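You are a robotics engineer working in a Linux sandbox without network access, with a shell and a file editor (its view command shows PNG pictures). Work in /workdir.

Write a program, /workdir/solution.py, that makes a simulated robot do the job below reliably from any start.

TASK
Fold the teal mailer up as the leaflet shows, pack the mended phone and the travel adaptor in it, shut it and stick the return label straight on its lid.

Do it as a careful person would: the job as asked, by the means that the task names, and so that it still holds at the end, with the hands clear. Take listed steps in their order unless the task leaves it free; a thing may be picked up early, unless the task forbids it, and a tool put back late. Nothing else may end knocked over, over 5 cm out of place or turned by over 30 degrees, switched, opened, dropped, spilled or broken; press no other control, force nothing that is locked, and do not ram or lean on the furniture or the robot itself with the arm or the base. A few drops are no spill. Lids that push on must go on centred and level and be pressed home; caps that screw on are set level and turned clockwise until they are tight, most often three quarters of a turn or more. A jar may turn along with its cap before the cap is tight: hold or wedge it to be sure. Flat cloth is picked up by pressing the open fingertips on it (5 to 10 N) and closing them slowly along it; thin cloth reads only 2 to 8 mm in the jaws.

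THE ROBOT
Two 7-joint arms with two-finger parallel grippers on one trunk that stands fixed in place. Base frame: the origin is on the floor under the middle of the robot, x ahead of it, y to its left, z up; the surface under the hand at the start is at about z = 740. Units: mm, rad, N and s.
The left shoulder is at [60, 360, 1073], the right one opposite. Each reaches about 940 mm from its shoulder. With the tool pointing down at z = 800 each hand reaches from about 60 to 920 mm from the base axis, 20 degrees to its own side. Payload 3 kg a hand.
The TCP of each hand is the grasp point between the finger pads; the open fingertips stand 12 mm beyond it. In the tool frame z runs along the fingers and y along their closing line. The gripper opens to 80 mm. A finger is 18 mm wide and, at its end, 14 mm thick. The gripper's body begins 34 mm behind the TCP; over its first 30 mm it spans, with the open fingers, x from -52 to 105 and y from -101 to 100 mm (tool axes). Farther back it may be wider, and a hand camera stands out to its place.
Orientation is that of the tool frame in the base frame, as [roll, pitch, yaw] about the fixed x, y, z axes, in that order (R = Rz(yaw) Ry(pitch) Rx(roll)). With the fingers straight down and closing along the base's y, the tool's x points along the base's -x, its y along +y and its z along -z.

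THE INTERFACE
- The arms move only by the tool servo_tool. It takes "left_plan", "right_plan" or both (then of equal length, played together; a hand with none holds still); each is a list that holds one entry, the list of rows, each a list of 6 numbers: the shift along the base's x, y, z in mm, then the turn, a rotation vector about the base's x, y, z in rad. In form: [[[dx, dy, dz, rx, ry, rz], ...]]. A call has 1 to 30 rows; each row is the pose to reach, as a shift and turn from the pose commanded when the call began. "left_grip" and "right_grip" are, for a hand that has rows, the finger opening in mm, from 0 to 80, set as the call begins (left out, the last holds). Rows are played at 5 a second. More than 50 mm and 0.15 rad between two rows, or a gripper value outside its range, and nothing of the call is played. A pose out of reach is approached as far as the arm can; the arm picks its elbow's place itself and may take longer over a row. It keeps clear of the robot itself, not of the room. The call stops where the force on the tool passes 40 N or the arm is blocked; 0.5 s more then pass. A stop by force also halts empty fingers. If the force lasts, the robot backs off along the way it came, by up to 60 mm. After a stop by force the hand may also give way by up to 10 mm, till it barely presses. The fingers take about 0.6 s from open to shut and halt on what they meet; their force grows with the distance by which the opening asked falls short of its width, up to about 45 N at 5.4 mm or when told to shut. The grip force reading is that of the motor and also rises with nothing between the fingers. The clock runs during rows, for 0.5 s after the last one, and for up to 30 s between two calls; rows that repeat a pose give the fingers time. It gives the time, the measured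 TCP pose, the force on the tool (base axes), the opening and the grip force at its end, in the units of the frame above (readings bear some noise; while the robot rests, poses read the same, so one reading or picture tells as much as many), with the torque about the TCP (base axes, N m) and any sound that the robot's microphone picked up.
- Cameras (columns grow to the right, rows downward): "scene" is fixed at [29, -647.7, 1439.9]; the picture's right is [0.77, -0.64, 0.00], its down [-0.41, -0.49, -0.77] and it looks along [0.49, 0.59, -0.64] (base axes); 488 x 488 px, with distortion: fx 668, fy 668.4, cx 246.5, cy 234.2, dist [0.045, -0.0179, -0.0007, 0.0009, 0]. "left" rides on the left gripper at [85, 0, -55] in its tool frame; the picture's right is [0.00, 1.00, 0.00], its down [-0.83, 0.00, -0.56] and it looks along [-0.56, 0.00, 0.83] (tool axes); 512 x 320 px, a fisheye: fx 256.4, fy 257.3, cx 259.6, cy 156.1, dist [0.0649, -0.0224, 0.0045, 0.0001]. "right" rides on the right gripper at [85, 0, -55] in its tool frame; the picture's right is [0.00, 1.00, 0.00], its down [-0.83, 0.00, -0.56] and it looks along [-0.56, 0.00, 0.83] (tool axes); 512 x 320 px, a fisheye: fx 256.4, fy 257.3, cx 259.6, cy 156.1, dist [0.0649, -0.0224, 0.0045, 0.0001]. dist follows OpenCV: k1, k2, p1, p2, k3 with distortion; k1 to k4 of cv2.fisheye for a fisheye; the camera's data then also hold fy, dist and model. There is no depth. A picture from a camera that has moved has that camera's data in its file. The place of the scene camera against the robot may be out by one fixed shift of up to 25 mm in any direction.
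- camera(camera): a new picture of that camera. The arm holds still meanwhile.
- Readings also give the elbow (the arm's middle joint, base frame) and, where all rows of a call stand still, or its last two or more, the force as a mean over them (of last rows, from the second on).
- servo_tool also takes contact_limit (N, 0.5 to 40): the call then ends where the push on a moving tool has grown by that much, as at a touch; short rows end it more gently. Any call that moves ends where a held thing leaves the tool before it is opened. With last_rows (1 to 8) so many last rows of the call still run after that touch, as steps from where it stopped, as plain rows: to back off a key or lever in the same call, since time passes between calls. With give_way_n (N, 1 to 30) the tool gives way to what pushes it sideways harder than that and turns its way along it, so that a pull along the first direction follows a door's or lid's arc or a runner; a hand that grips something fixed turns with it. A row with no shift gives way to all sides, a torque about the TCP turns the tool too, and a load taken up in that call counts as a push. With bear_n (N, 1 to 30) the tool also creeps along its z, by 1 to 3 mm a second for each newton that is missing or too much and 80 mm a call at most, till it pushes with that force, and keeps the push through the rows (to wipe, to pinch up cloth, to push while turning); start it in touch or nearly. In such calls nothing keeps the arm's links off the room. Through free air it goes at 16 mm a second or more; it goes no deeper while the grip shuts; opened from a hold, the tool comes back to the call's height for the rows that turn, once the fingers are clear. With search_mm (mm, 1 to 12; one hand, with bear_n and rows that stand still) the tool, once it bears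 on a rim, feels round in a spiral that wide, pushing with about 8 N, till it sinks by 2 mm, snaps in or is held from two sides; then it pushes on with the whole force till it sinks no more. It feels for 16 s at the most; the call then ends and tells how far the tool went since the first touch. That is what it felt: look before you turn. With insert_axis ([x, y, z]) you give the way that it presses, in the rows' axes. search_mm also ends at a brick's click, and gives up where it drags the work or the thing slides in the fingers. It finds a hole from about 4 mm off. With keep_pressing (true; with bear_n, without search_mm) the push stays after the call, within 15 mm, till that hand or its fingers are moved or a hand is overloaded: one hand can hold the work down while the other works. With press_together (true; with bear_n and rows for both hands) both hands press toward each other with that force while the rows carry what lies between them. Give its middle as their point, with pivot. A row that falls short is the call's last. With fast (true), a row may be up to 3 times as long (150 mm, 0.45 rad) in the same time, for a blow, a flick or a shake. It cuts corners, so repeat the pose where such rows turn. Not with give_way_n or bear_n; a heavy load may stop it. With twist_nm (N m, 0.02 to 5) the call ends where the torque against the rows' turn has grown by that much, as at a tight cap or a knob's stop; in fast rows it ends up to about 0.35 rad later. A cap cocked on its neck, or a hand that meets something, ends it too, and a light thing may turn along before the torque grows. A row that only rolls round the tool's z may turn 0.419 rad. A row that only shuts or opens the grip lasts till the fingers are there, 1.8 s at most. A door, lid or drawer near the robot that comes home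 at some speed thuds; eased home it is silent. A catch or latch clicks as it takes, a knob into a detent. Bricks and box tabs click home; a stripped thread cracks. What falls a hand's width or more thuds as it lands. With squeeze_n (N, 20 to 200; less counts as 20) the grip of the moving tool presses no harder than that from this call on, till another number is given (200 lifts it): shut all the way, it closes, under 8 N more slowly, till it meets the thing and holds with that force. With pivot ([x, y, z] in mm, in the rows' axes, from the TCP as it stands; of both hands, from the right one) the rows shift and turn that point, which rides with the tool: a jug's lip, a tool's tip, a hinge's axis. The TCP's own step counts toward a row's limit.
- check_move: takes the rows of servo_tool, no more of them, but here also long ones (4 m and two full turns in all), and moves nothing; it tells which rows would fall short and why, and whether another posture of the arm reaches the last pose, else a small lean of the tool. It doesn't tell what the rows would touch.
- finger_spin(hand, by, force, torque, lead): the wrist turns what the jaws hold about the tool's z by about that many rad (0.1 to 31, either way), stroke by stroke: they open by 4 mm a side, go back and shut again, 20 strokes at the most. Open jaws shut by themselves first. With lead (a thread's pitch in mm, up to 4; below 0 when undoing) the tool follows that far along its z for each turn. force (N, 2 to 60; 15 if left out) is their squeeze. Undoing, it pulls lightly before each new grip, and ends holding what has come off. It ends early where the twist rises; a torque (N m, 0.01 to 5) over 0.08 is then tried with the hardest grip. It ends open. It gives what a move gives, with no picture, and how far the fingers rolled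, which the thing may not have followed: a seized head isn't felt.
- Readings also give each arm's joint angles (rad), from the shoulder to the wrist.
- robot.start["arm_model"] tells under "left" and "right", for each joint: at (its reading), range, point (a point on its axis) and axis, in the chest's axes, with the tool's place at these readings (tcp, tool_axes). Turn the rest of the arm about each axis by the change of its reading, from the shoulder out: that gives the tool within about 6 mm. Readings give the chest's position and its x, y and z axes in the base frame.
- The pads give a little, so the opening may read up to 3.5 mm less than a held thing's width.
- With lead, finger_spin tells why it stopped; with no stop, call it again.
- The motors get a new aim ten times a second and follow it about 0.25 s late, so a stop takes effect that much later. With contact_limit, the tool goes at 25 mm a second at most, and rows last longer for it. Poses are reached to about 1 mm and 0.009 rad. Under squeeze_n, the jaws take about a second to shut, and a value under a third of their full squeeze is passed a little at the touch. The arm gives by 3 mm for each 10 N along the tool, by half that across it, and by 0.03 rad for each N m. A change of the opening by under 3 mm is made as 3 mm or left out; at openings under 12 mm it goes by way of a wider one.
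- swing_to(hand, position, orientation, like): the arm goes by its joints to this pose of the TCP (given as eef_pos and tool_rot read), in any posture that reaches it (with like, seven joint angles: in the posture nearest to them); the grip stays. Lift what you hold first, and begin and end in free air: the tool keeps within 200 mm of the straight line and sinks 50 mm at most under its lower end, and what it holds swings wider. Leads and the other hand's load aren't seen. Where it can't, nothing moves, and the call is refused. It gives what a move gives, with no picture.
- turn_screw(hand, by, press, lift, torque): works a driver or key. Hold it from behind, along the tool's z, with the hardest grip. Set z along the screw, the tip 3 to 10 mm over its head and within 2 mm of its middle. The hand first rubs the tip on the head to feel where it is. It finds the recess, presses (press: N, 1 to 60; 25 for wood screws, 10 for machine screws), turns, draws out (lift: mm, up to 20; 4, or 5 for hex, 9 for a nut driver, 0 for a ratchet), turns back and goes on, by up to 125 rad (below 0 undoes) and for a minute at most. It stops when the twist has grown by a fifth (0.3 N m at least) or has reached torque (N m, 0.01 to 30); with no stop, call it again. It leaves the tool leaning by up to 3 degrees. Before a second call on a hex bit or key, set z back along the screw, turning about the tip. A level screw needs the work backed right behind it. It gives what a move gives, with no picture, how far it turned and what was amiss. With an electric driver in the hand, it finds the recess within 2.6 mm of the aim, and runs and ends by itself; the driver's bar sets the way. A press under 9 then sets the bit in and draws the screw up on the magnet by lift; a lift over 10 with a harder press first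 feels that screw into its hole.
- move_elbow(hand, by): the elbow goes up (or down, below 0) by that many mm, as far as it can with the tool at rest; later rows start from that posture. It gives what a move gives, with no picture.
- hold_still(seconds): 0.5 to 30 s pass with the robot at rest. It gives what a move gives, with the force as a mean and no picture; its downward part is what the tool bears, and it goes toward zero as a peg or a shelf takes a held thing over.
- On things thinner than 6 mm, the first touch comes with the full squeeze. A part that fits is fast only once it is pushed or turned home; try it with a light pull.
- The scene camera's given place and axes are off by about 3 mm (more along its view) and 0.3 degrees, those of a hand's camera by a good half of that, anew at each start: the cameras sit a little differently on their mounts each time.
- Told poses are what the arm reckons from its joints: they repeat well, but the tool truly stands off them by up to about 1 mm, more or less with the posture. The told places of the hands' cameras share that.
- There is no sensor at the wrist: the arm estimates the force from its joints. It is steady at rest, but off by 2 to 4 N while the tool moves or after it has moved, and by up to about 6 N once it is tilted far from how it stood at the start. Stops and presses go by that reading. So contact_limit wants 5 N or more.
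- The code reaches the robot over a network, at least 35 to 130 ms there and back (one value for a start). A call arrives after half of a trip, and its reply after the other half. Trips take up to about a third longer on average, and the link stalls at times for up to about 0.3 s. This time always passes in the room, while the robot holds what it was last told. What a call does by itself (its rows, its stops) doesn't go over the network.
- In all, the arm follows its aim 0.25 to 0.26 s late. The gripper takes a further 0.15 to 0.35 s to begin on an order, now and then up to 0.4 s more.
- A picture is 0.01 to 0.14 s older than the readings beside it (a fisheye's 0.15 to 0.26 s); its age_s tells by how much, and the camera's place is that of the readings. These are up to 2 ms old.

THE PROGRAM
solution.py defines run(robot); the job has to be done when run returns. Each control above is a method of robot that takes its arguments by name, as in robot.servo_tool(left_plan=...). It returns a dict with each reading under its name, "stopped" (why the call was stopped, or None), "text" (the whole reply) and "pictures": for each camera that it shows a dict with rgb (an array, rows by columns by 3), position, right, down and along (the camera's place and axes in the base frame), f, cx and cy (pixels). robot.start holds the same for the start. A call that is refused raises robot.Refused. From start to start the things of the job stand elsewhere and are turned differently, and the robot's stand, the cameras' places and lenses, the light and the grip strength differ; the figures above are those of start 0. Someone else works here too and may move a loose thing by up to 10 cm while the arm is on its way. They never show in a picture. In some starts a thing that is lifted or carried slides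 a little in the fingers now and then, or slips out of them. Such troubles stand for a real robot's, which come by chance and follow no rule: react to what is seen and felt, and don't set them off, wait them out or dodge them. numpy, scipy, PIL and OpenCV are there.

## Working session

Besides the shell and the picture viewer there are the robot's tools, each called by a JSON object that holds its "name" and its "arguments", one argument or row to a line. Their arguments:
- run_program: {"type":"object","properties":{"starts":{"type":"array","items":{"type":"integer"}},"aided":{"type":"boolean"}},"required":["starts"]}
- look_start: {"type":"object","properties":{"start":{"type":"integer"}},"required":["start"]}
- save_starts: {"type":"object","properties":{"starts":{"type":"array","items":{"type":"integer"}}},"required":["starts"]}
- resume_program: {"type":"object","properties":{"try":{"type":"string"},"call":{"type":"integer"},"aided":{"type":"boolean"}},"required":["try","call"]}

Start 0 reads:
clock: 0.0
left_eef_pos: [502.6, 250.7, 1007.3]
left_tool_rot: [3.141, 0.0, 3.142]
left_ft_force: [0.0, 0.0, 0.0]
left_ft_torque: [0.0, 0.0, 0.0]
left_width: 79.9
left_grasp_force: 0.1
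left_joint angles: [0.129, -0.19, 0.112, 2.461, 0.028, 0.871, 0.222]
left_elbow: [79.2, 348.0, 1399.1]
right_eef_pos: [616.2, -262.4, 1042.9]
right_tool_rot: [3.142, 0.0, 3.14]
right_ft_force: [0.0, 0.0, 0.0]
right_ft_torque: [0.0, 0.0, 0.0]
right_width: 79.9
right_grasp_force: 0.1
right_joint angles: [0.089, 0.079, 0.087, 2.047, -0.009, 1.018, 0.18]
right_elbow: [164.9, -342.9, 1381.8]
chest position: [0.0, 0.1, 1073.1]
chest axes: [[1.0, -0.0002, 0.0], [0.0002, 1.0, 0.0], [0.0, 0.0, 1.0]]
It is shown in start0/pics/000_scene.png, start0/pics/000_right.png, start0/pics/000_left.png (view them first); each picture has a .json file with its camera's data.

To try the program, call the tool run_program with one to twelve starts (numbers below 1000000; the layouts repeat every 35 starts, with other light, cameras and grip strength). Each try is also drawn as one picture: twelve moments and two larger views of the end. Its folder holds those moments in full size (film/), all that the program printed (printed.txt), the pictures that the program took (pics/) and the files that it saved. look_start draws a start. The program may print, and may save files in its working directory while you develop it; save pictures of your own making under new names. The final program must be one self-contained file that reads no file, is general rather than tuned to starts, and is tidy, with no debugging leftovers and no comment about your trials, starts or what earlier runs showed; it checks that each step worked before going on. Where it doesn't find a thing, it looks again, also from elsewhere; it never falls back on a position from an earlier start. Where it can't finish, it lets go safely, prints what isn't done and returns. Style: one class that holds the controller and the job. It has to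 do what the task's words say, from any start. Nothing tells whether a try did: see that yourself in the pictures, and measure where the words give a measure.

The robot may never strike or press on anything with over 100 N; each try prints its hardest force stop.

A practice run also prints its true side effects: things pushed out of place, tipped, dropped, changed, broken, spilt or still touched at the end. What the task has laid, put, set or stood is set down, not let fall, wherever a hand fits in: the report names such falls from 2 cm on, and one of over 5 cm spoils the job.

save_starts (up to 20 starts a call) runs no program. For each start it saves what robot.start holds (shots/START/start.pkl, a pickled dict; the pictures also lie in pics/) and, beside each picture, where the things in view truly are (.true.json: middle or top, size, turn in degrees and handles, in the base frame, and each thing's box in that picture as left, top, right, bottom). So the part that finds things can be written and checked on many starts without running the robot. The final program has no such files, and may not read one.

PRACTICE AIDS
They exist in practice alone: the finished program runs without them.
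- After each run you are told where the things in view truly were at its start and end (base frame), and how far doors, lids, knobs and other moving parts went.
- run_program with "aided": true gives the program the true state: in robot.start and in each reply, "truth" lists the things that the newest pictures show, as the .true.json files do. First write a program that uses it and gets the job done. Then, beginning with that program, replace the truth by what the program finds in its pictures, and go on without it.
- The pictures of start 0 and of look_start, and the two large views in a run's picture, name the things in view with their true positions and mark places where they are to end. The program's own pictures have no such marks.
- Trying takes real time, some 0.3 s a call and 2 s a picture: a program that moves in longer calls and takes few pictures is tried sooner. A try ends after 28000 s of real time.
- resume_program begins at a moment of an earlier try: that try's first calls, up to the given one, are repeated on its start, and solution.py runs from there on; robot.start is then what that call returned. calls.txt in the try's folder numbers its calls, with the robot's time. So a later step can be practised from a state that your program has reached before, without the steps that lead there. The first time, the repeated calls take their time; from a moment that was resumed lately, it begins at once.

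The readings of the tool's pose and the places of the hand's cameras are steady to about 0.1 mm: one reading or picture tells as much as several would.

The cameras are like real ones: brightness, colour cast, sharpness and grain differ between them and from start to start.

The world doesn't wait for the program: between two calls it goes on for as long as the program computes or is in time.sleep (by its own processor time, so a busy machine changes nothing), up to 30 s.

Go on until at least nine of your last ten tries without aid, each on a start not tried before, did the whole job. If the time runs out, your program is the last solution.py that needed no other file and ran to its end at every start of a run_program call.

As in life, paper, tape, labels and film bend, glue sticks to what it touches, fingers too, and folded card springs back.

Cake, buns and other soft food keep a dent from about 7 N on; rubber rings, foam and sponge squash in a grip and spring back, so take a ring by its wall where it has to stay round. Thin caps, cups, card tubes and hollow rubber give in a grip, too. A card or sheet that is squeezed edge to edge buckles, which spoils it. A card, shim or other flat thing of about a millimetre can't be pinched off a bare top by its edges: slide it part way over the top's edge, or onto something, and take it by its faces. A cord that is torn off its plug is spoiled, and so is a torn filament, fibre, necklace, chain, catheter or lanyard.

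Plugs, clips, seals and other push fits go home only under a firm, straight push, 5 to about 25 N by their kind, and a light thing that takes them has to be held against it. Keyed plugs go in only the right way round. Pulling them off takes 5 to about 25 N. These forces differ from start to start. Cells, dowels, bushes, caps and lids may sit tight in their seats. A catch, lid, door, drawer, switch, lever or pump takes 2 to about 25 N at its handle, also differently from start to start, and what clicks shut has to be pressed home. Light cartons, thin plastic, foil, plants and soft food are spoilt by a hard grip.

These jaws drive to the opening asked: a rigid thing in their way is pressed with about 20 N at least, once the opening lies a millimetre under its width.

```bash
cd /workdir; ls -laR . | head -50; cat start0/pics/*.json; nproc; free -g; python3 -c "import cv2, scipy, numpy; print(cv2.__version__, scipy.__version__, numpy.__version__)"
```

```text
.:
total 16
drwxr-xr-x  4 agent agent 4096 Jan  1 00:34 .
drwxr-xr-x 22 root  root  4096 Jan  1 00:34 ..
drwxr-xr-x  2 agent agent 4096 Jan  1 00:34 pics
drwxr-xr-x  3 agent agent 4096 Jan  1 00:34 start0

./pics:
total 8
drwxr-xr-x 2 agent agent 4096 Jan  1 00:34 .
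drwxr-xr-x 4 agent agent 4096 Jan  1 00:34 ..

./start0:
total 12
drwxr-xr-x 3 agent agent 4096 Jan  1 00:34 .
drwxr-xr-x 4 agent agent 4096 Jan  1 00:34 ..
drwxr-xr-x 2 agent agent 4096 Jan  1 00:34 pics

./start0/pics:
total 808
drwxr-xr-x 2 agent agent   4096 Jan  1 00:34 .
drwxr-xr-x 3 agent agent   4096 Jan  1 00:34 ..
-rw-r--r-- 1 agent agent    267 Jan  1  1970 000_left.json
-rw-r--r-- 1 agent agent 224663 Jan  1  1970 000_left.png
-rw-r--r-- 1 agent agent    272 Jan  1  1970 000_right.json
-rw-r--r-- 1 agent agent 231746 Jan  1  1970 000_right.png
-rw-r--r-- 1 agent agent    273 Jan  1  1970 000_scene.json
-rw-r--r-- 1 agent agent 347431 Jan  1  1970 000_scene.png
{"position": [417.1, 250.7, 1061.9], "right": [0.0013, 1.0, 0.0], "down": [0.8274, -0.0011, 0.5616], "along": [0.5616, -0.0008, -0.8274], "f": 256.4, "cx": 259.6, "cy": 156.1, "fy": 257.3, "dist": [0.0649, -0.0224, 0.0045, 0.0001], "model": "fisheye", "age_s": 0.196}{"position": [530.9, -263.0, 1098.3], "right": [0.0019, 1.0, -0.0002], "down": [0.8275, -0.0015, 0.5615], "along": [0.5615, -0.0013, -0.8275], "f": 256.4, "cx": 259.6, "cy": 156.1, "fy": 257.3, "dist": [0.0649, -0.0224, 0.0045, 0.0001], "model": "fisheye", "age_s": 0.256}{"position": [29.0, -647.7, 1439.9], "right": [0.7688, -0.6395, 0.0], "down": [-0.4086, -0.4912, -0.7692], "along": [0.4919, 0.5914, -0.639], "f": 668.0, "cx": 246.5, "cy": 234.2, "fy": 668.4, "dist": [0.045, -0.0179, -0.0007, 0.0009, 0], "model": "radial", "age_s": 0.028}2
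               total        used        free      shared  buff/cache   available
Mem:               3           0           3           0           0           3
Swap:              0           0           0
4.12.0 1.16.1 2.3.5
```

View /workdir/start0/pics/000_scene.png

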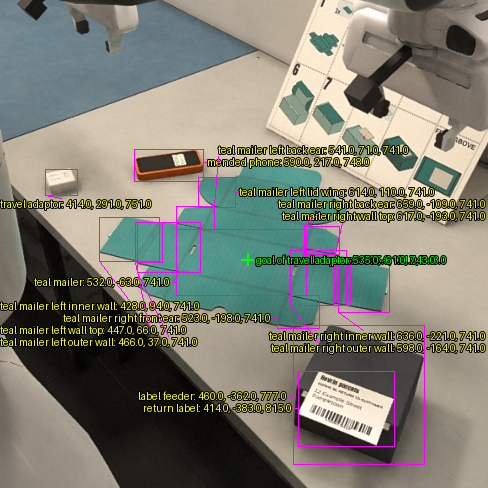

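View /workdir/start0/pics/000_right.png

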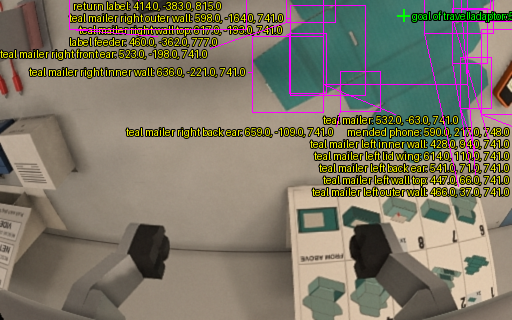

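View /workdir/start0/pics/000_left.png

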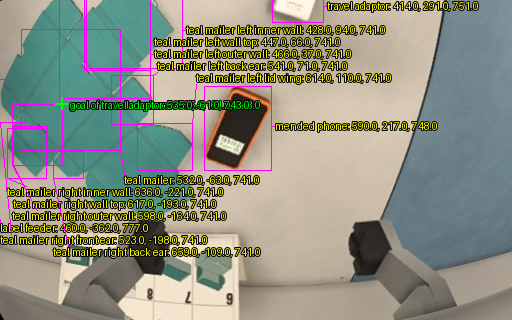

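{"name": "save_starts", "arguments": {
  "starts": [0,1,2,3,4,5,6,7,8,9,10,11,12,13,14,15,16,17,18,19]
}}

```text
shots/0: start.pkl, pics/000_scene.true.json, pics/000_right.true.json, pics/000_left.true.json
shots/1: start.pkl, pics/000_scene.true.json, pics/000_right.true.json, pics/000_left.true.json
shots/2: start.pkl, pics/000_scene.true.json, pics/000_right.true.json, pics/000_left.true.json
shots/3: start.pkl, pics/000_scene.true.json, pics/000_right.true.json, pics/000_left.true.json
shots/4: start.pkl, pics/000_scene.true.json, pics/000_right.true.json, pics/000_left.true.json
shots/5: start.pkl, pics/000_scene.true.json, pics/000_right.true.json, pics/000_left.true.json
shots/6: start.pkl, pics/000_scene.true.json, pics/000_right.true.json, pics/000_left.true.json
shots/7: start.pkl, pics/000_scene.true.json, pics/000_right.true.json, pics/000_left.true.json
shots/8: start.pkl, pics/000_scene.true.json, pics/000_right.true.json, pics/000_left.true.json
shots/9: start.pkl, pics/000_scene.true.json, pics/000_right.true.json, pics/000_left.true.json
shots/10: start.pkl, pics/000_scene.true.json, pics/000_right.true.json, pics/000_left.true.json
shots/11: start.pkl, pics/000_scene.true.json, pics/000_right.true.json, pics/000_left.true.json
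shots/12: start.pkl, pics/000_scene.true.json, pics/000_right.true.json, pics/000_left.true.json
shots/13: start.pkl, pics/000_scene.true.json, pics/000_right.true.json, pics/000_left.true.json
shots/14: start.pkl, pics/000_scene.true.json, pics/000_right.true.json, pics/000_left.true.json
shots/15: start.pkl, pics/000_scene.true.json, pics/000_right.true.json, pics/000_left.true.json
shots/16: start.pkl, pics/000_scene.true.json, pics/000_right.true.json, pics/000_left.true.json
shots/17: start.pkl, pics/000_scene.true.json, pics/000_right.true.json, pics/000_left.true.json
shots/18: start.pkl, pics/000_scene.true.json, pics/000_right.true.json, pics/000_left.true.json
shots/19: start.pkl, pics/000_scene.true.json, pics/000_right.true.json, pics/000_left.true.json
```

```bash
cd /workdir; ls shots/0 shots/0/pics; cat shots/0/pics/000_scene.true.json; python3 -c "
import pickle
s=pickle.load(open('shots/0/start.pkl','rb'))
for k,v in s.items():
    if k!='pictures': print(k,':',v)
for k,v in s['pictures'].items(): print(k,{a:b for a,b in v.items() if a!='rgb'})
"
```

```text
shots/0:
pics
start.pkl

shots/0/pics:
000_left.json
000_left.png
000_left.true.json
000_right.json
000_right.png
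000_right.true.json
000_scene.json
000_scene.png
000_scene.true.json
{"time_s": 0.0, "things": [{"name": "teal mailer", "centre": [532.0, -63.0, 741.0], "size": [176.0, 103.0, 3.0], "yaw": -57.0, "tilt": 0, "foot_top_z": [740.0, 743.0], "box": [176, 229, 306, 295]}, {"name": "mended phone", "centre": [590.0, 217.0, 748.0], "size": [57.0, 120.0, 16.0], "yaw": 65.0, "tilt": 0, "foot_top_z": [740.0, 756.0], "box": [134, 149, 203, 181]}, {"name": "teal mailer inside", "top": [535.0, -61.0, 743.0], "size": [132.0, 76.0], "yaw": -57.0}, {"name": "travel adaptor", "centre": [414.0, 291.0, 751.0], "size": [42.0, 46.0, 22.0], "yaw": 74.0, "tilt": 0, "foot_top_z": [740.0, 762.0], "box": [45, 169, 77, 195]}, {"name": "return label", "centre": [414.0, -383.0, 815.0], "size": [88.0, 64.0, 0.0], "yaw": -66.0, "tilt": 0, "foot_top_z": [815.0, 816.0], "box": [298, 371, 394, 446]}, {"name": "teal mailer right inner wall", "centre": [636.0, -221.0, 741.0], "handles": [[648.0, -241.0, 741.0]], "moves": "turns", "axis": [-0.84, -0.55, 0.0], "pivot": [619.0, -196.0, 741.0], "now": -0.0, "shut_open": [90.0, 0.0], "box": [338, 259, 389, 312]}, {"name": "teal mailer right wall top", "centre": [617.0, -193.0, 741.0], "moves": "turns", "axis": [-0.84, -0.55, 0.0], "pivot": [615.0, -190.0, 741.0], "now": -0.0, "shut_open": [90.0, 0.0], "box": [334, 258, 350, 305]}, {"name": "teal mailer left inner wall", "centre": [428.0, 94.0, 741.0], "handles": [[415.0, 114.0, 741.0]], "moves": "turns", "axis": [0.84, 0.55, 0.0], "pivot": [445.0, 69.0, 741.0], "now": -0.0, "shut_open": [90.0, 0.0], "box": [99, 217, 159, 261]}, {"name": "teal mailer right outer wall", "centre": [598.0, -164.0, 741.0], "moves": "turns", "axis": [-0.84, -0.55, 0.0], "pivot": [580.0, -137.0, 741.0], "now": -0.0, "shut_open": [90.0,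 0.0], "box": [290, 250, 346, 305]}, {"name": "teal mailer left lid wing", "centre": [614.0, 110.0, 741.0], "handles": [[610.0, 135.0, 741.0]], "moves": "turns", "axis": [0.84, 0.55, 0.0], "pivot": [626.0, 90.0, 741.0], "now": 0.0, "shut_open": [90.0, 0.0], "box": [198, 177, 235, 207]}, {"name": "label feeder", "centre": [460.0, -362.0, 777.0], "size": [120.0, 118.0, 75.0], "yaw": -66.0, "tilt": 0, "foot_top_z": [740.0, 815.0], "box": [293, 325, 424, 464]}, {"name": "teal mailer right front ear", "centre": [523.0, -198.0, 741.0], "handles": [[535.0, -210.0, 741.0]], "moves": "turns", "axis": [-0.84, -0.55, 0.0], "pivot": [508.0, -180.0, 741.0], "now": -0.0, "shut_open": [90.0, 0.0], "box": [277, 295, 319, 328]}, {"name": "teal mailer left back ear", "centre": [541.0, 71.0, 741.0], "handles": [[528.0, 83.0, 741.0]], "moves": "turns", "axis": [0.84, 0.55, 0.0], "pivot": [555.0, 53.0, 741.0], "now": 0.0, "shut_open": [90.0, 0.0], "box": [176, 206, 214, 229]}, {"name": "teal mailer left wall top", "centre": [447.0, 66.0, 741.0], "moves": "turns", "axis": [0.84, 0.55, 0.0], "pivot": [449.0, 63.0, 741.0], "now": -0.0, "shut_open": [90.0, 0.0], "box": [135, 222, 162, 262]}, {"name": "teal mailer right back ear", "centre": [659.0, -109.0, 741.0], "handles": [[665.0, -125.0, 741.0]], "moves": "turns", "axis": [-0.84, -0.55, 0.0], "pivot": [648.0, -88.0, 741.0], "now": 0.0, "shut_open": [90.0, 0.0], "box": [304, 226, 339, 254]}, {"name": "teal mailer left outer wall", "centre": [466.0, 37.0, 741.0], "moves": "turns", "axis": [0.84, 0.55, 0.0], "pivot": [483.0, 10.0, 741.0], "now": -0.0, "shut_open": [90.0, 0.0], "box": [137, 222, 200, 272]}]}stopped : None
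text : clock: 0.0
left_eef_pos: [502.6, 250.7, 1007.3]
left_tool_rot: [3.141, 0.0, 3.142]
left_ft_force: [0.0, 0.0, 0.0]
left_ft_torque: [0.0, 0.0, 0.0]
left_width: 79.9
left_grasp_force: 0.1
left_joint angles: [0.129, -0.19, 0.112, 2.461, 0.028, 0.871, 0.222]
left_elbow: [79.2, 348.0, 1399.1]
right_eef_pos: [616.2, -262.4, 1042.9]
right_tool_rot: [3.142, 0.0, 3.14]
right_ft_force: [0.0, 0.0, 0.0]
right_ft_torque: [0.0, 0.0, 0.0]
right_width: 79.9
right_grasp_force: 0.1
right_joint angles: [0.089, 0.079, 0.087, 2.047, -0.009, 1.018, 0.18]
right_elbow: [164.9, -342.9, 1381.8]
chest position: [0.0, 0.1, 1073.1]
chest axes: [[1.0, -0.0002, 0.0], [0.0002, 1.0, 0.0], [0.0, 0.0, 1.0]]
clock : 0.0
left_eef_pos : [502.6, 250.7, 1007.3]
left_tool_rot : [3.141, 0.0, 3.142]
left_ft_force : [0.0, 0.0, 0.0]
left_ft_torque : [0.0, 0.0, 0.0]
left_width : 79.9
left_grasp_force : 0.1
left_joint angles : [0.129, -0.19, 0.112, 2.461, 0.028, 0.871, 0.222]
left_elbow : [79.2, 348.0, 1399.1]
right_eef_pos : [616.2, -262.4, 1042.9]
right_tool_rot : [3.142, 0.0, 3.14]
right_ft_force : [0.0, 0.0, 0.0]
right_ft_torque : [0.0, 0.0, 0.0]
right_width : 79.9
right_grasp_force : 0.1
right_joint angles : [0.089, 0.079, 0.087, 2.047, -0.009, 1.018, 0.18]
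right_elbow : [164.9, -342.9, 1381.8]
chest position : [0.0, 0.1, 1073.1]
chest axes : [[1.0, -0.0002, 0.0], [0.0002, 1.0, 0.0], [0.0, 0.0, 1.0]]
arm_model : {'left': {'at': [0.1295, -0.19076, 0.1117, 2.46161, 0.02775, 0.87022, 0.22078], 'range': [[-2.86234, 2.86234], [-1.72788, 1.72788], [-2.86234, 2.86234], [0.10472, 3.03687], [-2.86234, 2.86234], [-0.57596, 3.12414], [-3.64774, 2.07694]], 'point': [[60.0, 360.0, 0.0], [60.0, 360.0, 0.0], [0.6, 367.7, 310.3], [79.2, 348.2, 325.8], [416.9, 270.0, 141.2], [416.9, 270.0, 141.2], [502.7, 250.7, 34.1]], 'axis': [[0.0, 0.0, -1.0], [0.1291, 0.9916, 0.0], [0.188, -0.0245, -0.9819], [0.2367, 0.9714, 0.0211], [-0.7456, 0.1677, 0.645], [0.2193, 0.9757, -0.0001], [0.0004, 0.0, 1.0]], 'slides': [False, False, False, False, False, False, False], 'tcp': [502.7, 250.6, -65.9], 'tool_axes': [[-1.0, 0.0003, 0.0004], [0.0003, 1.0, 0.0], [-0.0004, 0.0, -1.0]]}, 'right': {'at': [0.08901, 0.07819, 0.08674, 2.0464, -0.0082, 1.0177, 0.18047], 'range': [[-2.86234, 2.86234], [-1.72788, 1.72788], [-2.86234, 2.86234], [0.10472, 3.03687], [-2.86234, 2.86234], [-0.57596, 3.12414], [-3.64774, 2.07694]], 'point': [[60.0, -360.0, 0.0], [60.0, -360.0, 0.0], [84.6, -357.8, 315.0], [165.6, -343.4, 308.6], [529.8, -277.9, 176.9], [529.8, -277.9, 176.9], [616.3, -262.2, 69.9]], 'axis': [[0.0, 0.0, 1.0], [-0.0889, 0.996, 0.0], [0.0778, 0.0069, 0.9969], [-0.1746, 0.9846, 0.0068], [0.837, 0.152, -0.5257], [-0.1788, 0.9839, -0.0002], [-0.0004, -0.0003, -1.0]], 'slides': [False, False, False, False, False, False, False], 'tcp': [616.3, -262.3, -30.1], 'tool_axes': [[-1.0, 0.0007, 0.0004], [0.0007, 1.0, -0.0003], [-0.0004, -0.0003, -1.0]]}}
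scene {'position': array([  29. , -647.7, 1439.9]), 'right': array([ 0.7688, -0.6395,  0.    ]), 'down': array([-0.4086, -0.4912, -0.7692]), 'along': array([ 0.4919,  0.5914, -0.639 ]), 'f': 668.0, 'cx': 246.5, 'cy': 234.2, 'fy': 668.4, 'dist': array([ 0.045 , -0.0179, -0.0007,  0.0009,  0.    ]), 'model': 'radial', 'age_s': 0.028}
right {'position': array([ 530.9, -263. , 1098.3]), 'right': array([ 1.9e-03,  1.0e+00, -2.0e-04]), 'down': array([ 0.8275, -0.0015,  0.5615]), 'along': array([ 0.5615, -0.0013, -0.8275]), 'f': 256.4, 'cx': 259.6, 'cy': 156.1, 'fy': 257.3, 'dist': array([ 0.0649, -0.0224,  0.0045,  0.0001]), 'model': 'fisheye', 'age_s': 0.256}
left {'position': array([ 417.1,  250.7, 1061.9]), 'right': array([0.0013, 1.    , 0.    ]), 'down': array([ 0.8274, -0.0011,  0.5616]), 'along': array([ 5.616e-01, -8.000e-04, -8.274e-01]), 'f': 256.4, 'cx': 259.6, 'cy': 156.1, 'fy': 257.3, 'dist': array([ 0.0649, -0.0224,  0.0045,  0.0001]), 'model': 'fisheye', 'age_s': 0.196}
```

{"name": "save_starts", "arguments": {
  "starts": [20,21,22,23,24,25,26,27,28,29,30,31,32,33,34]
}}

```text
shots/20: start.pkl, pics/000_scene.true.json, pics/000_right.true.json, pics/000_left.true.json
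shots/21: start.pkl, pics/000_scene.true.json, pics/000_right.true.json, pics/000_left.true.json
shots/22: start.pkl, pics/000_scene.true.json, pics/000_right.true.json, pics/000_left.true.json
shots/23: start.pkl, pics/000_scene.true.json, pics/000_right.true.json, pics/000_left.true.json
shots/24: start.pkl, pics/000_scene.true.json, pics/000_right.true.json, pics/000_left.true.json
shots/25: start.pkl, pics/000_scene.true.json, pics/000_right.true.json, pics/000_left.true.json
shots/26: start.pkl, pics/000_scene.true.json, pics/000_right.true.json, pics/000_left.true.json
shots/27: start.pkl, pics/000_scene.true.json, pics/000_right.true.json, pics/000_left.true.json
shots/28: start.pkl, pics/000_scene.true.json, pics/000_right.true.json, pics/000_left.true.json
shots/29: start.pkl, pics/000_scene.true.json, pics/000_right.true.json, pics/000_left.true.json
shots/30: start.pkl, pics/000_scene.true.json, pics/000_right.true.json, pics/000_left.true.json
shots/31: start.pkl, pics/000_scene.true.json, pics/000_right.true.json, pics/000_left.true.json
shots/32: start.pkl, pics/000_scene.true.json, pics/000_right.true.json, pics/000_left.true.json
shots/33: start.pkl, pics/000_scene.true.json, pics/000_right.true.json, pics/000_left.true.json
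shots/34: start.pkl, pics/000_scene.true.json, pics/000_right.true.json, pics/000_left.true.json
```

```bash
cd /workdir; mkdir -p v; cat > mont.py <<'E'
import sys
from PIL import Image, ImageDraw
def mont(files,out,cols=3,scale=1.0,labels=None):
    ims=[Image.open(f).convert('RGB') if isinstance(f,str) else Image.fromarray(f) for f in files]
    ims=[i.resize((int(i.width*scale),int(i.height*scale)),Image.LANCZOS) for i in ims]
    w=max(i.width for i in ims);h=max(i.height for i in ims)
    rows=(len(ims)+cols-1)//cols
    M=Image.new('RGB',(w*cols,h*rows))
    for k,i in enumerate(ims):
        M.paste(i,((k%cols)*w,(k//cols)*h))
        ImageDraw.Draw(M).text(((k%cols)*w+3,(k//cols)*h+3),labels[k] if labels else (files[k][-30:] if isinstance(files[k],str) else str(k)),fill=(255,255,0))
    M.save(out)
if __name__=='__main__':
    mont(sys.argv[4:],sys.argv[1],int(sys.argv[2]),float(sys.argv[3]))
E
python3 mont.py v/a.png 4 0.9 $(for i in 0 1 2 3 4 5 6 7 8 9 10 11; do echo shots/$i/pics/000_scene.png; done)
python3 - <<'E'
import json,pickle
for s in range(35):
    th={}
    for c in ['scene','left','right']:
        for t in json.load(open(f'shots/{s}/pics/000_{c}.true.json'))['things']: th[t['name']]=t
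    st=pickle.load(open(f'shots/{s}/start.pkl','rb'))
    f=lambda n:(f"{[int(x) for x in th[n]['centre']]} {[int(x) for x in th[n]['size']]} {th[n]['yaw']:.0f}" if n in th else '-')
    print(s,'M',f('teal mailer'),'P',f('mended phone'),'A',f('travel adaptor'),'L',f('return label'),'F',f('label feeder'), [n for n in th if not n.startswith('teal') and n not in('mended phone','travel adaptor','return label','label feeder')])
E
```

```text
0 M [532, -63, 741] [176, 103, 3] -57 P [590, 217, 748] [57, 120, 16] 65 A [414, 291, 751] [42, 46, 22] 74 L [414, -383, 815] [88, 64, 0] -66 F [460, -362, 777] [120, 118, 75] -66 []
1 M [680, 85, 741] [176, 103, 3] 14 P [718, 457, 748] [57, 120, 16] 59 A [578, 438, 751] [42, 46, 22] 134 L [664, -221, 815] [88, 64, 0] -106 F [713, -235, 777] [120, 118, 75] -106 []
2 M [641, 75, 741] [176, 103, 3] 173 P [602, 456, 748] [57, 120, 16] 102 A [751, 308, 751] [42, 46, 22] -15 L [608, -263, 815] [88, 64, 0] -122 F [651, -290, 777] [120, 118, 75] -122 []
3 M [554, -30, 741] [176, 103, 3] -59 P [822, 317, 748] [57, 120, 16] 156 A [475, 297, 751] [42, 46, 22] -22 L [673, -296, 815] [88, 64, 0] -97 F - []
4 M [480, 81, 741] [176, 103, 3] -129 P [618, 473, 748] [57, 120, 16] 143 A [518, 350, 751] [42, 46, 22] -72 L [418, -293, 815] [88, 64, 0] -128 F [457, -324, 777] [120, 118, 75] -128 []
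5 M [574, -74, 741] [176, 103, 3] -124 P [592, 206, 748] [57, 120, 16] -99 A [720, 185, 751] [42, 46, 22] -52 L [720, -391, 815] [88, 64, 0] -55 F - []
6 M [597, -81, 741] [176, 103, 3] 152 P [626, 383, 748] [57, 120, 16] 11 A [593, 245, 751] [42, 46, 22] 172 L [670, -384, 815] [88, 64, 0] -75 F [719, -371, 777] [120, 118, 75] -75 []
7 M [679, 139, 741] [176, 103, 3] 77 P [676, 495, 748] [57, 120, 16] 45 A [489, 369, 751] [42, 46, 22] 130 L [573, -215, 815] [88, 64, 0] -112 F [621, -234, 777] [120, 118, 75] -112 []
8 M [571, -22, 741] [176, 103, 3] -53 P [704, 385, 748] [57, 120, 16] 152 A [498, 217, 751] [42, 46, 22] -85 L [687, -243, 815] [88, 64, 0] -118 F [732, -267, 777] [120, 118, 75] -118 []
9 M [658, -114, 741] [176, 103, 3] -125 P [674, 173, 748] [57, 120, 16] -125 A [529, 161, 751] [42, 46, 22] -106 L [605, -345, 815] [88, 64, 0] -121 F [649, -371, 777] [120, 118, 75] -121 []
10 M [530, 9, 741] [176, 103, 3] -102 P [539, 325, 748] [57, 120, 16] -82 A [681, 165, 751] [42, 46, 22] -20 L [452, -420, 815] [88, 64, 0] -63 F - []
11 M [615, 148, 741] [176, 103, 3] -124 P [818, 464, 748] [57, 120, 16] -37 A [566, 396, 751] [42, 46, 22] 128 L [524, -244, 815] [88, 64, 0] -108 F [573, -260, 777] [120, 118, 75] -108 []
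12 M [488, 53, 741] [176, 103, 3] -80 P [694, 410, 748] [57, 120, 16] 159 A [564, 344, 751] [42, 46, 22] 178 L [672, -184, 815] [88, 64, 0] -115 F - []
13 M [490, 217, 741] [176, 103, 3] -48 P [644, 503, 748] [57, 120, 16] 94 A [464, 521, 751] [42, 46, 22] -69 L [440, -259, 815] [88, 64, 0] -101 F - ['mailer leaflet']
14 M [702, -112, 741] [176, 103, 3] 49 P [635, 222, 748] [57, 120, 16] -47 A [767, 232, 751] [42, 46, 22] 158 L [458, -390, 815] [88, 64, 0] -90 F [509, -390, 777] [120, 118, 75] -90 []
15 M [582, 77, 741] [176, 103, 3] -92 P [656, 471, 748] [57, 120, 16] -128 A [673, 359, 751] [42, 46, 22] -14 L [552, -273, 815] [88, 64, 0] -57 F [595, -245, 777] [120, 118, 75] -57 []
16 M [552, 136, 741] [176, 103, 3] -78 P [670, 473, 748] [57, 120, 16] 72 A [674, 359, 751] [42, 46, 22] -48 L [719, -178, 815] [88, 64, 0] -65 F - []
17 M [639, 68, 741] [176, 103, 3] -34 P [595, 367, 748] [57, 120, 16] 40 A [694, 434, 751] [42, 46, 22] -179 L [475, -165, 815] [88, 64, 0] -80 F [525, -155, 777] [120, 118, 75] -80 []
18 M [627, 129, 741] [176, 103, 3] -161 P [738, 386, 748] [57, 120, 16] -52 A [432, 356, 751] [42, 46, 22] -173 L [591, -208, 815] [88, 64, 0] -98 F [642, -215, 777] [120, 118, 75] -98 []
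19 M [651, 151, 741] [176, 103, 3] 110 P [659, 521, 748] [57, 120, 16] 90 A [448, 335, 751] [42, 46, 22] -11 L [540, -216, 815] [88, 64, 0] -70 F [588, -198, 777] [120, 118, 75] -70 []
20 M [614, -105, 741] [176, 103, 3] 64 P [601, 264, 748] [57, 120, 16] -87 A [529, 462, 751] [42, 46, 22] 14 L [699, -368, 815] [88, 64, 0] -69 F - []
21 M [559, 129, 741] [176, 103, 3] 122 P [621, 339, 748] [57, 120, 16] -28 A [745, 147, 751] [42, 46, 22] 94 L [478, -394, 815] [88, 64, 0] -60 F [522, -369, 777] [120, 118, 75] -60 []
22 M [492, -27, 741] [176, 103, 3] -78 P [698, 176, 748] [57, 120, 16] -167 A [561, 293, 751] [42, 46, 22] 45 L [519, -379, 815] [88, 64, 0] -78 F [569, -369, 777] [120, 118, 75] -78 []
23 M [603, 12, 741] [176, 103, 3] -50 P [787, 362, 748] [57, 120, 16] -97 A [543, 318, 751] [42, 46, 22] -178 L [753, -197, 815] [88, 64, 0] -117 F [799, -220, 777] [120, 118, 75] -117 []
24 M [448, 14, 741] [176, 103, 3] -108 P [617, 235, 748] [57, 120, 16] -118 A [721, 362, 751] [42, 46, 22] -3 L [626, -360, 815] [88, 64, 0] -86 F [677, -357, 777] [120, 118, 75] -86 []
25 M [507, -31, 741] [176, 103, 3] -74 P [646, 291, 748] [57, 120, 16] -143 A [551, 406, 751] [42, 46, 22] -168 L [646, -243, 815] [88, 64, 0] -84 F [696, -238, 777] [120, 118, 75] -84 []
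26 M [601, 114, 741] [176, 103, 3] 171 P [662, 372, 748] [57, 120, 16] -154 A [539, 376, 751] [42, 46, 22] -165 L [538, -380, 815] [88, 64, 0] -90 F [589, -380, 777] [120, 118, 75] -90 []
27 M [595, 38, 741] [176, 103, 3] -32 P [541, 352, 748] [57, 120, 16] -137 A [660, 418, 751] [42, 46, 22] -55 L [460, -287, 815] [88, 64, 0] -88 F [511, -286, 777] [120, 118, 75] -88 []
28 M [587, 8, 741] [176, 103, 3] -19 P [800, 267, 748] [57, 120, 16] 174 A [445, 183, 751] [42, 46, 22] 131 L [537, -401, 815] [88, 64, 0] -51 F [577, -368, 777] [120, 118, 75] -51 []
29 M [461, 113, 741] [176, 103, 3] -80 P [670, 395, 748] [57, 120, 16] 2 A [566, 511, 751] [42, 46, 22] 177 L [552, -271, 815] [88, 64, 0] -72 F [600, -255, 777] [120, 118, 75] -72 []
30 M [484, -84, 741] [176, 103, 3] -33 P [456, 349, 748] [57, 120, 16] -126 A [666, 200, 751] [42, 46, 22] -78 L [649, -348, 815] [88, 64, 0] -104 F [699, -360, 777] [120, 118, 75] -104 []
31 M [559, 95, 741] [176, 103, 3] -85 P [440, 311, 748] [57, 120, 16] 17 A [573, 496, 751] [42, 46, 22] 6 L [439, -282, 815] [88, 64, 0] -62 F - []
32 M [699, 90, 741] [176, 103, 3] 35 P [757, 345, 748] [57, 120, 16] 82 A [541, 404, 751] [42, 46, 22] 147 L [521, -281, 815] [88, 64, 0] -114 F [567, -302, 777] [120, 118, 75] -114 []
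33 M [545, 33, 741] [176, 103, 3] -99 P [655, 378, 748] [57, 120, 16] 86 A [496, 517, 751] [42, 46, 22] 148 L [546, -275, 815] [88, 64, 0] -81 F [596, -267, 777] [120, 118, 75] -81 []
34 M [553, 53, 741] [176, 103, 3] -116 P [717, 467, 748] [57, 120, 16] 159 A [838, 291, 751] [42, 46, 22] 175 L [775, -127, 815] [88, 64, 0] -128 F - []
```

View /workdir/v/a.png

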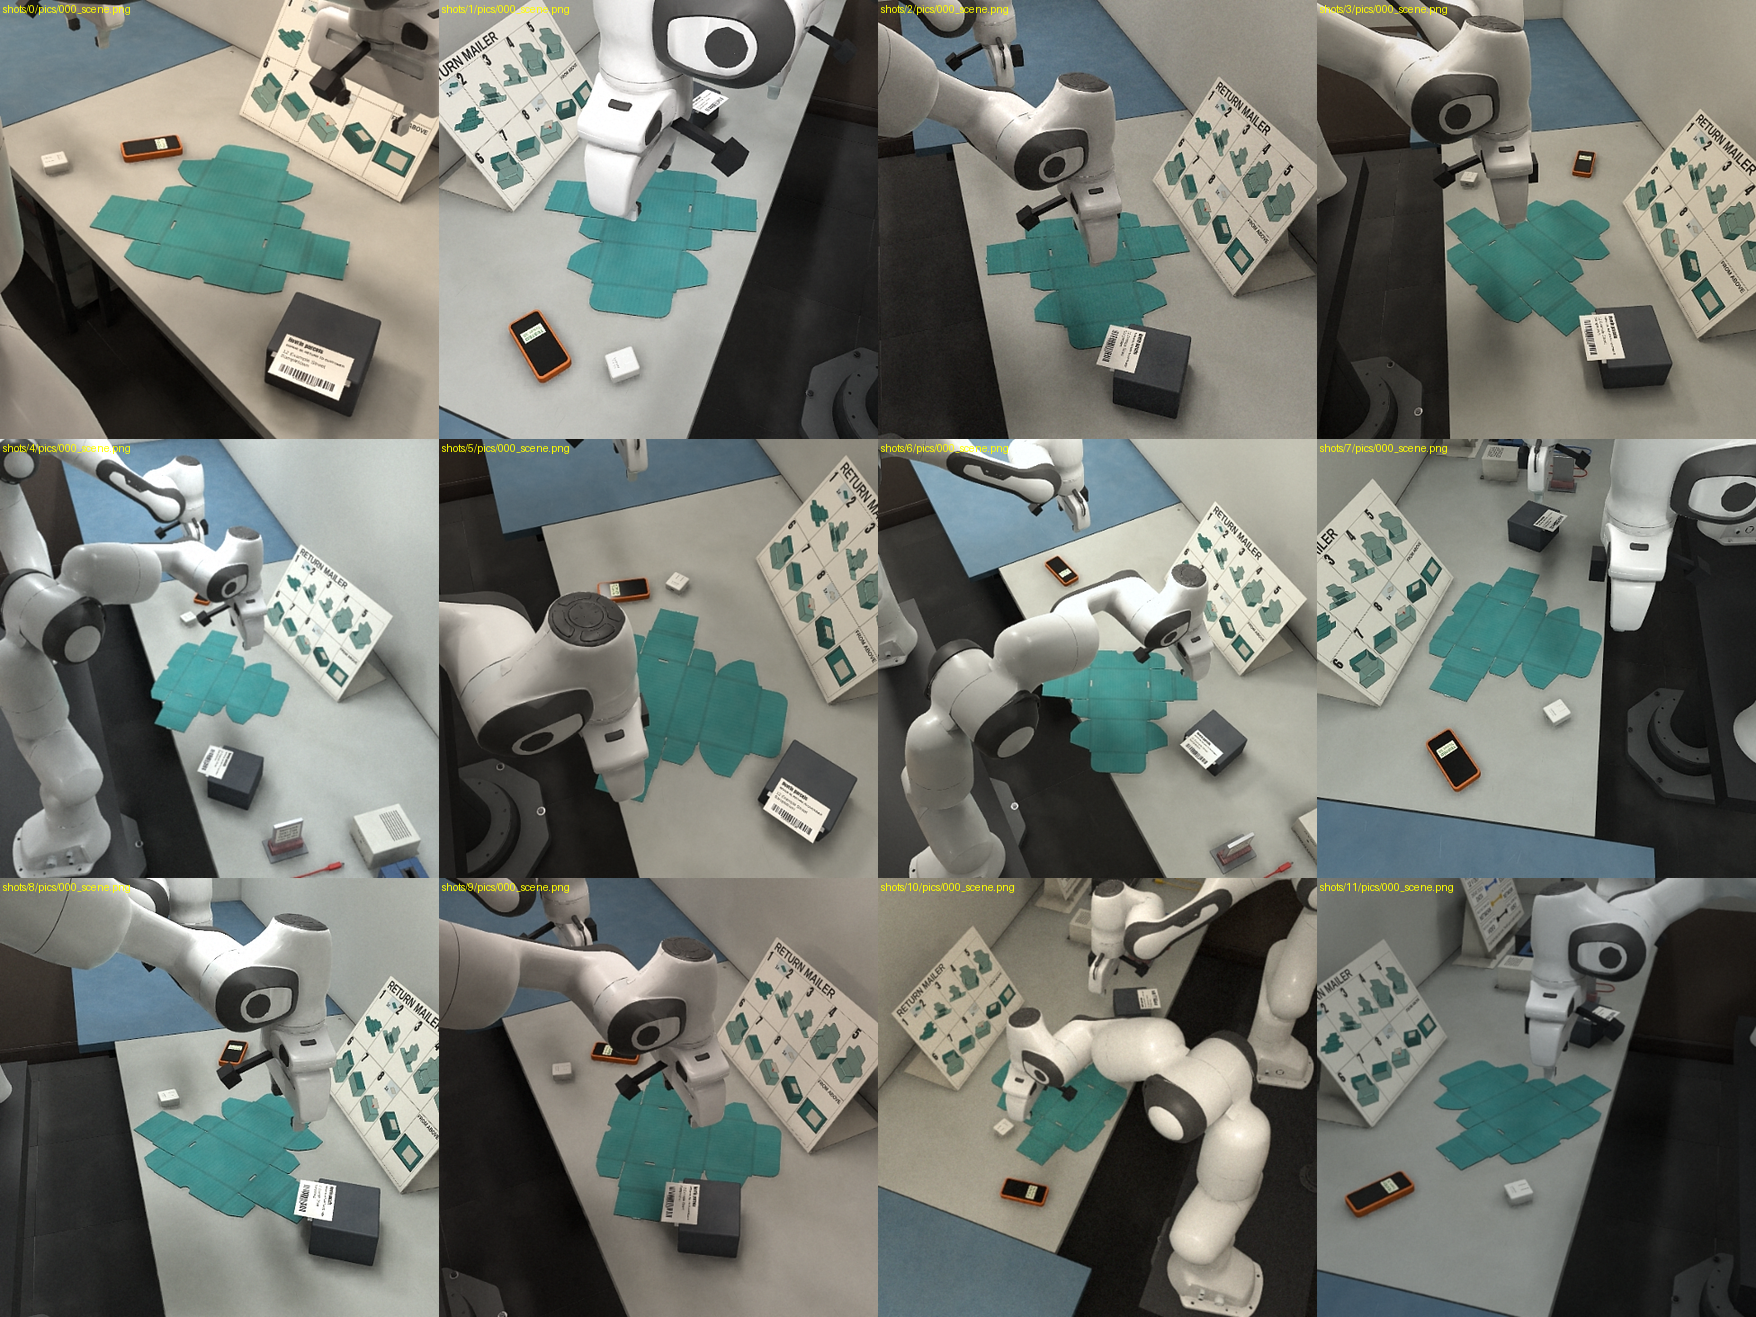

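```bash
cd /workdir; python3 - <<'E'
import json,pickle
th={}
for s in range(35):
    for c in ['scene','left','right']:
        for t in json.load(open(f'shots/{s}/pics/000_{c}.true.json'))['things']:
            if t['name'] not in th: th[t['name']]=(s,t)
for k,v in th.items(): print(v)
E
python3 mont.py v/a.png 4 0.9 $(for i in 12 13 14 15 16 17 18 19 20 21 22 23; do echo shots/$i/pics/000_scene.png; done)
```

```text
(0, {'name': 'teal mailer', 'centre': [532.0, -63.0, 741.0], 'size': [176.0, 103.0, 3.0], 'yaw': -57.0, 'tilt': 0, 'foot_top_z': [740.0, 743.0], 'box': [176, 229, 306, 295]})
(0, {'name': 'mended phone', 'centre': [590.0, 217.0, 748.0], 'size': [57.0, 120.0, 16.0], 'yaw': 65.0, 'tilt': 0, 'foot_top_z': [740.0, 756.0], 'box': [134, 149, 203, 181]})
(0, {'name': 'teal mailer inside', 'top': [535.0, -61.0, 743.0], 'size': [132.0, 76.0], 'yaw': -57.0})
(0, {'name': 'travel adaptor', 'centre': [414.0, 291.0, 751.0], 'size': [42.0, 46.0, 22.0], 'yaw': 74.0, 'tilt': 0, 'foot_top_z': [740.0, 762.0], 'box': [45, 169, 77, 195]})
(0, {'name': 'return label', 'centre': [414.0, -383.0, 815.0], 'size': [88.0, 64.0, 0.0], 'yaw': -66.0, 'tilt': 0, 'foot_top_z': [815.0, 816.0], 'box': [298, 371, 394, 446]})
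(0, {'name': 'teal mailer right inner wall', 'centre': [636.0, -221.0, 741.0], 'handles': [[648.0, -241.0, 741.0]], 'moves': 'turns', 'axis': [-0.84, -0.55, 0.0], 'pivot': [619.0, -196.0, 741.0], 'now': -0.0, 'shut_open': [90.0, 0.0], 'box': [338, 259, 389, 312]})
(0, {'name': 'teal mailer right wall top', 'centre': [617.0, -193.0, 741.0], 'moves': 'turns', 'axis': [-0.84, -0.55, 0.0], 'pivot': [615.0, -190.0, 741.0], 'now': -0.0, 'shut_open': [90.0, 0.0], 'box': [334, 258, 350, 305]})
(0, {'name': 'teal mailer left inner wall', 'centre': [428.0, 94.0, 741.0], 'handles': [[415.0, 114.0, 741.0]], 'moves': 'turns', 'axis': [0.84, 0.55, 0.0], 'pivot': [445.0, 69.0, 741.0], 'now': -0.0, 'shut_open': [90.0, 0.0], 'box': [99, 217, 159, 261]})
(0, {'name': 'teal mailer right outer wall', 'centre': [598.0, -164.0, 741.0], 'moves': 'turns', 'axis': [-0.84, -0.55, 0.0], 'pivot': [580.0, -137.0, 741.0], 'now': -0.0, 'shut_open': [90.0, 0.0], 'box': [290, 250, 346, 305]})
(0, {'name': 'teal mailer left lid wing', 'centre': [614.0, 110.0, 741.0], 'handles': [[610.0, 135.0, 741.0]], 'moves': 'turns', 'axis': [0.84, 0.55, 0.0], 'pivot': [626.0, 90.0, 741.0], 'now': 0.0, 'shut_open': [90.0, 0.0], 'box': [198, 177, 235, 207]})
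(0, {'name': 'label feeder', 'centre': [460.0, -362.0, 777.0], 'size': [120.0, 118.0, 75.0], 'yaw': -66.0, 'tilt': 0, 'foot_top_z': [740.0, 815.0], 'box': [293, 325, 424, 464]})
(0, {'name': 'teal mailer right front ear', 'centre': [523.0, -198.0, 741.0], 'handles': [[535.0, -210.0, 741.0]], 'moves': 'turns', 'axis': [-0.84, -0.55, 0.0], 'pivot': [508.0, -180.0, 741.0], 'now': -0.0, 'shut_open': [90.0, 0.0], 'box': [277, 295, 319, 328]})
(0, {'name': 'teal mailer left back ear', 'centre': [541.0, 71.0, 741.0], 'handles': [[528.0, 83.0, 741.0]], 'moves': 'turns', 'axis': [0.84, 0.55, 0.0], 'pivot': [555.0, 53.0, 741.0], 'now': 0.0, 'shut_open': [90.0, 0.0], 'box': [176, 206, 214, 229]})
(0, {'name': 'teal mailer left wall top', 'centre': [447.0, 66.0, 741.0], 'moves': 'turns', 'axis': [0.84, 0.55, 0.0], 'pivot': [449.0, 63.0, 741.0], 'now': -0.0, 'shut_open': [90.0, 0.0], 'box': [135, 222, 162, 262]})
(0, {'name': 'teal mailer right back ear', 'centre': [659.0, -109.0, 741.0], 'handles': [[665.0, -125.0, 741.0]], 'moves': 'turns', 'axis': [-0.84, -0.55, 0.0], 'pivot': [648.0, -88.0, 741.0], 'now': 0.0, 'shut_open': [90.0, 0.0], 'box': [304, 226, 339, 254]})
(0, {'name': 'teal mailer left outer wall', 'centre': [466.0, 37.0, 741.0], 'moves': 'turns', 'axis': [0.84, 0.55, 0.0], 'pivot': [483.0, 10.0, 741.0], 'now': -0.0, 'shut_open': [90.0, 0.0], 'box': [137, 222, 200, 272]})
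(1, {'name': 'teal mailer left front ear', 'centre': [596.0, -21.0, 741.0], 'handles': [[579.0, -21.0, 741.0]], 'moves': 'turns', 'axis': [-0.25, 0.97, 0.0], 'pivot': [619.0, -17.0, 741.0], 'now': -0.0, 'shut_open': [90.0, 0.0], 'box': [283, 193, 309, 215]})
(1, {'name': 'teal mailer tuck flap', 'centre': [620.0, 319.0, 741.0], 'handles': [[615.0, 339.0, 741.0]], 'moves': 'turns', 'axis': [0.97, 0.25, 0.0], 'pivot': [627.0, 292.0, 741.0], 'now': -0.0, 'shut_open': [90.0, 0.0], 'box': [167, 314, 261, 354]})
(1, {'name': 'teal mailer front wall', 'centre': [701.0, 5.0, 741.0], 'moves': 'turns', 'axis': [-0.97, -0.25, 0.0], 'pivot': [693.0, 35.0, 741.0], 'now': 0.0, 'shut_open': [90.0, 0.0], 'box': [229, 189, 287, 213]})
(1, {'name': 'teal mailer lid', 'centre': [639.0, 244.0, 741.0], 'moves': 'turns', 'axis': [0.97, 0.25, 0.0], 'pivot': [652.0, 196.0, 741.0], 'now': -0.0, 'shut_open': [90.0, 0.0], 'box': [169, 268, 270, 326]})
(1, {'name': 'teal mailer back wall', 'centre': [659.0, 165.0, 741.0], 'moves': 'turns', 'axis': [0.97, 0.25, 0.0], 'pivot': [667.0, 135.0, 741.0], 'now': -0.0, 'shut_open': [90.0, 0.0], 'box': [179, 242, 278, 279]})
(2, {'name': 'teal mailer right lid wing', 'centre': [522.0, -76.0, 741.0], 'handles': [[498.0, -83.0, 741.0]], 'moves': 'turns', 'axis': [0.12, 0.99, 0.0], 'pivot': [545.0, -78.0, 741.0], 'now': 0.0, 'shut_open': [90.0, 0.0], 'box': [174, 323, 207, 362]})
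(13, {'name': 'mailer leaflet', 'centre': [929.0, 103.0, 873.0], 'size': [420.0, 193.0, 265.0], 'yaw': -90.0, 'tilt': 0, 'foot_top_z': [740.0, 1005.0], 'box': [357, 81, 503, 300]})
```

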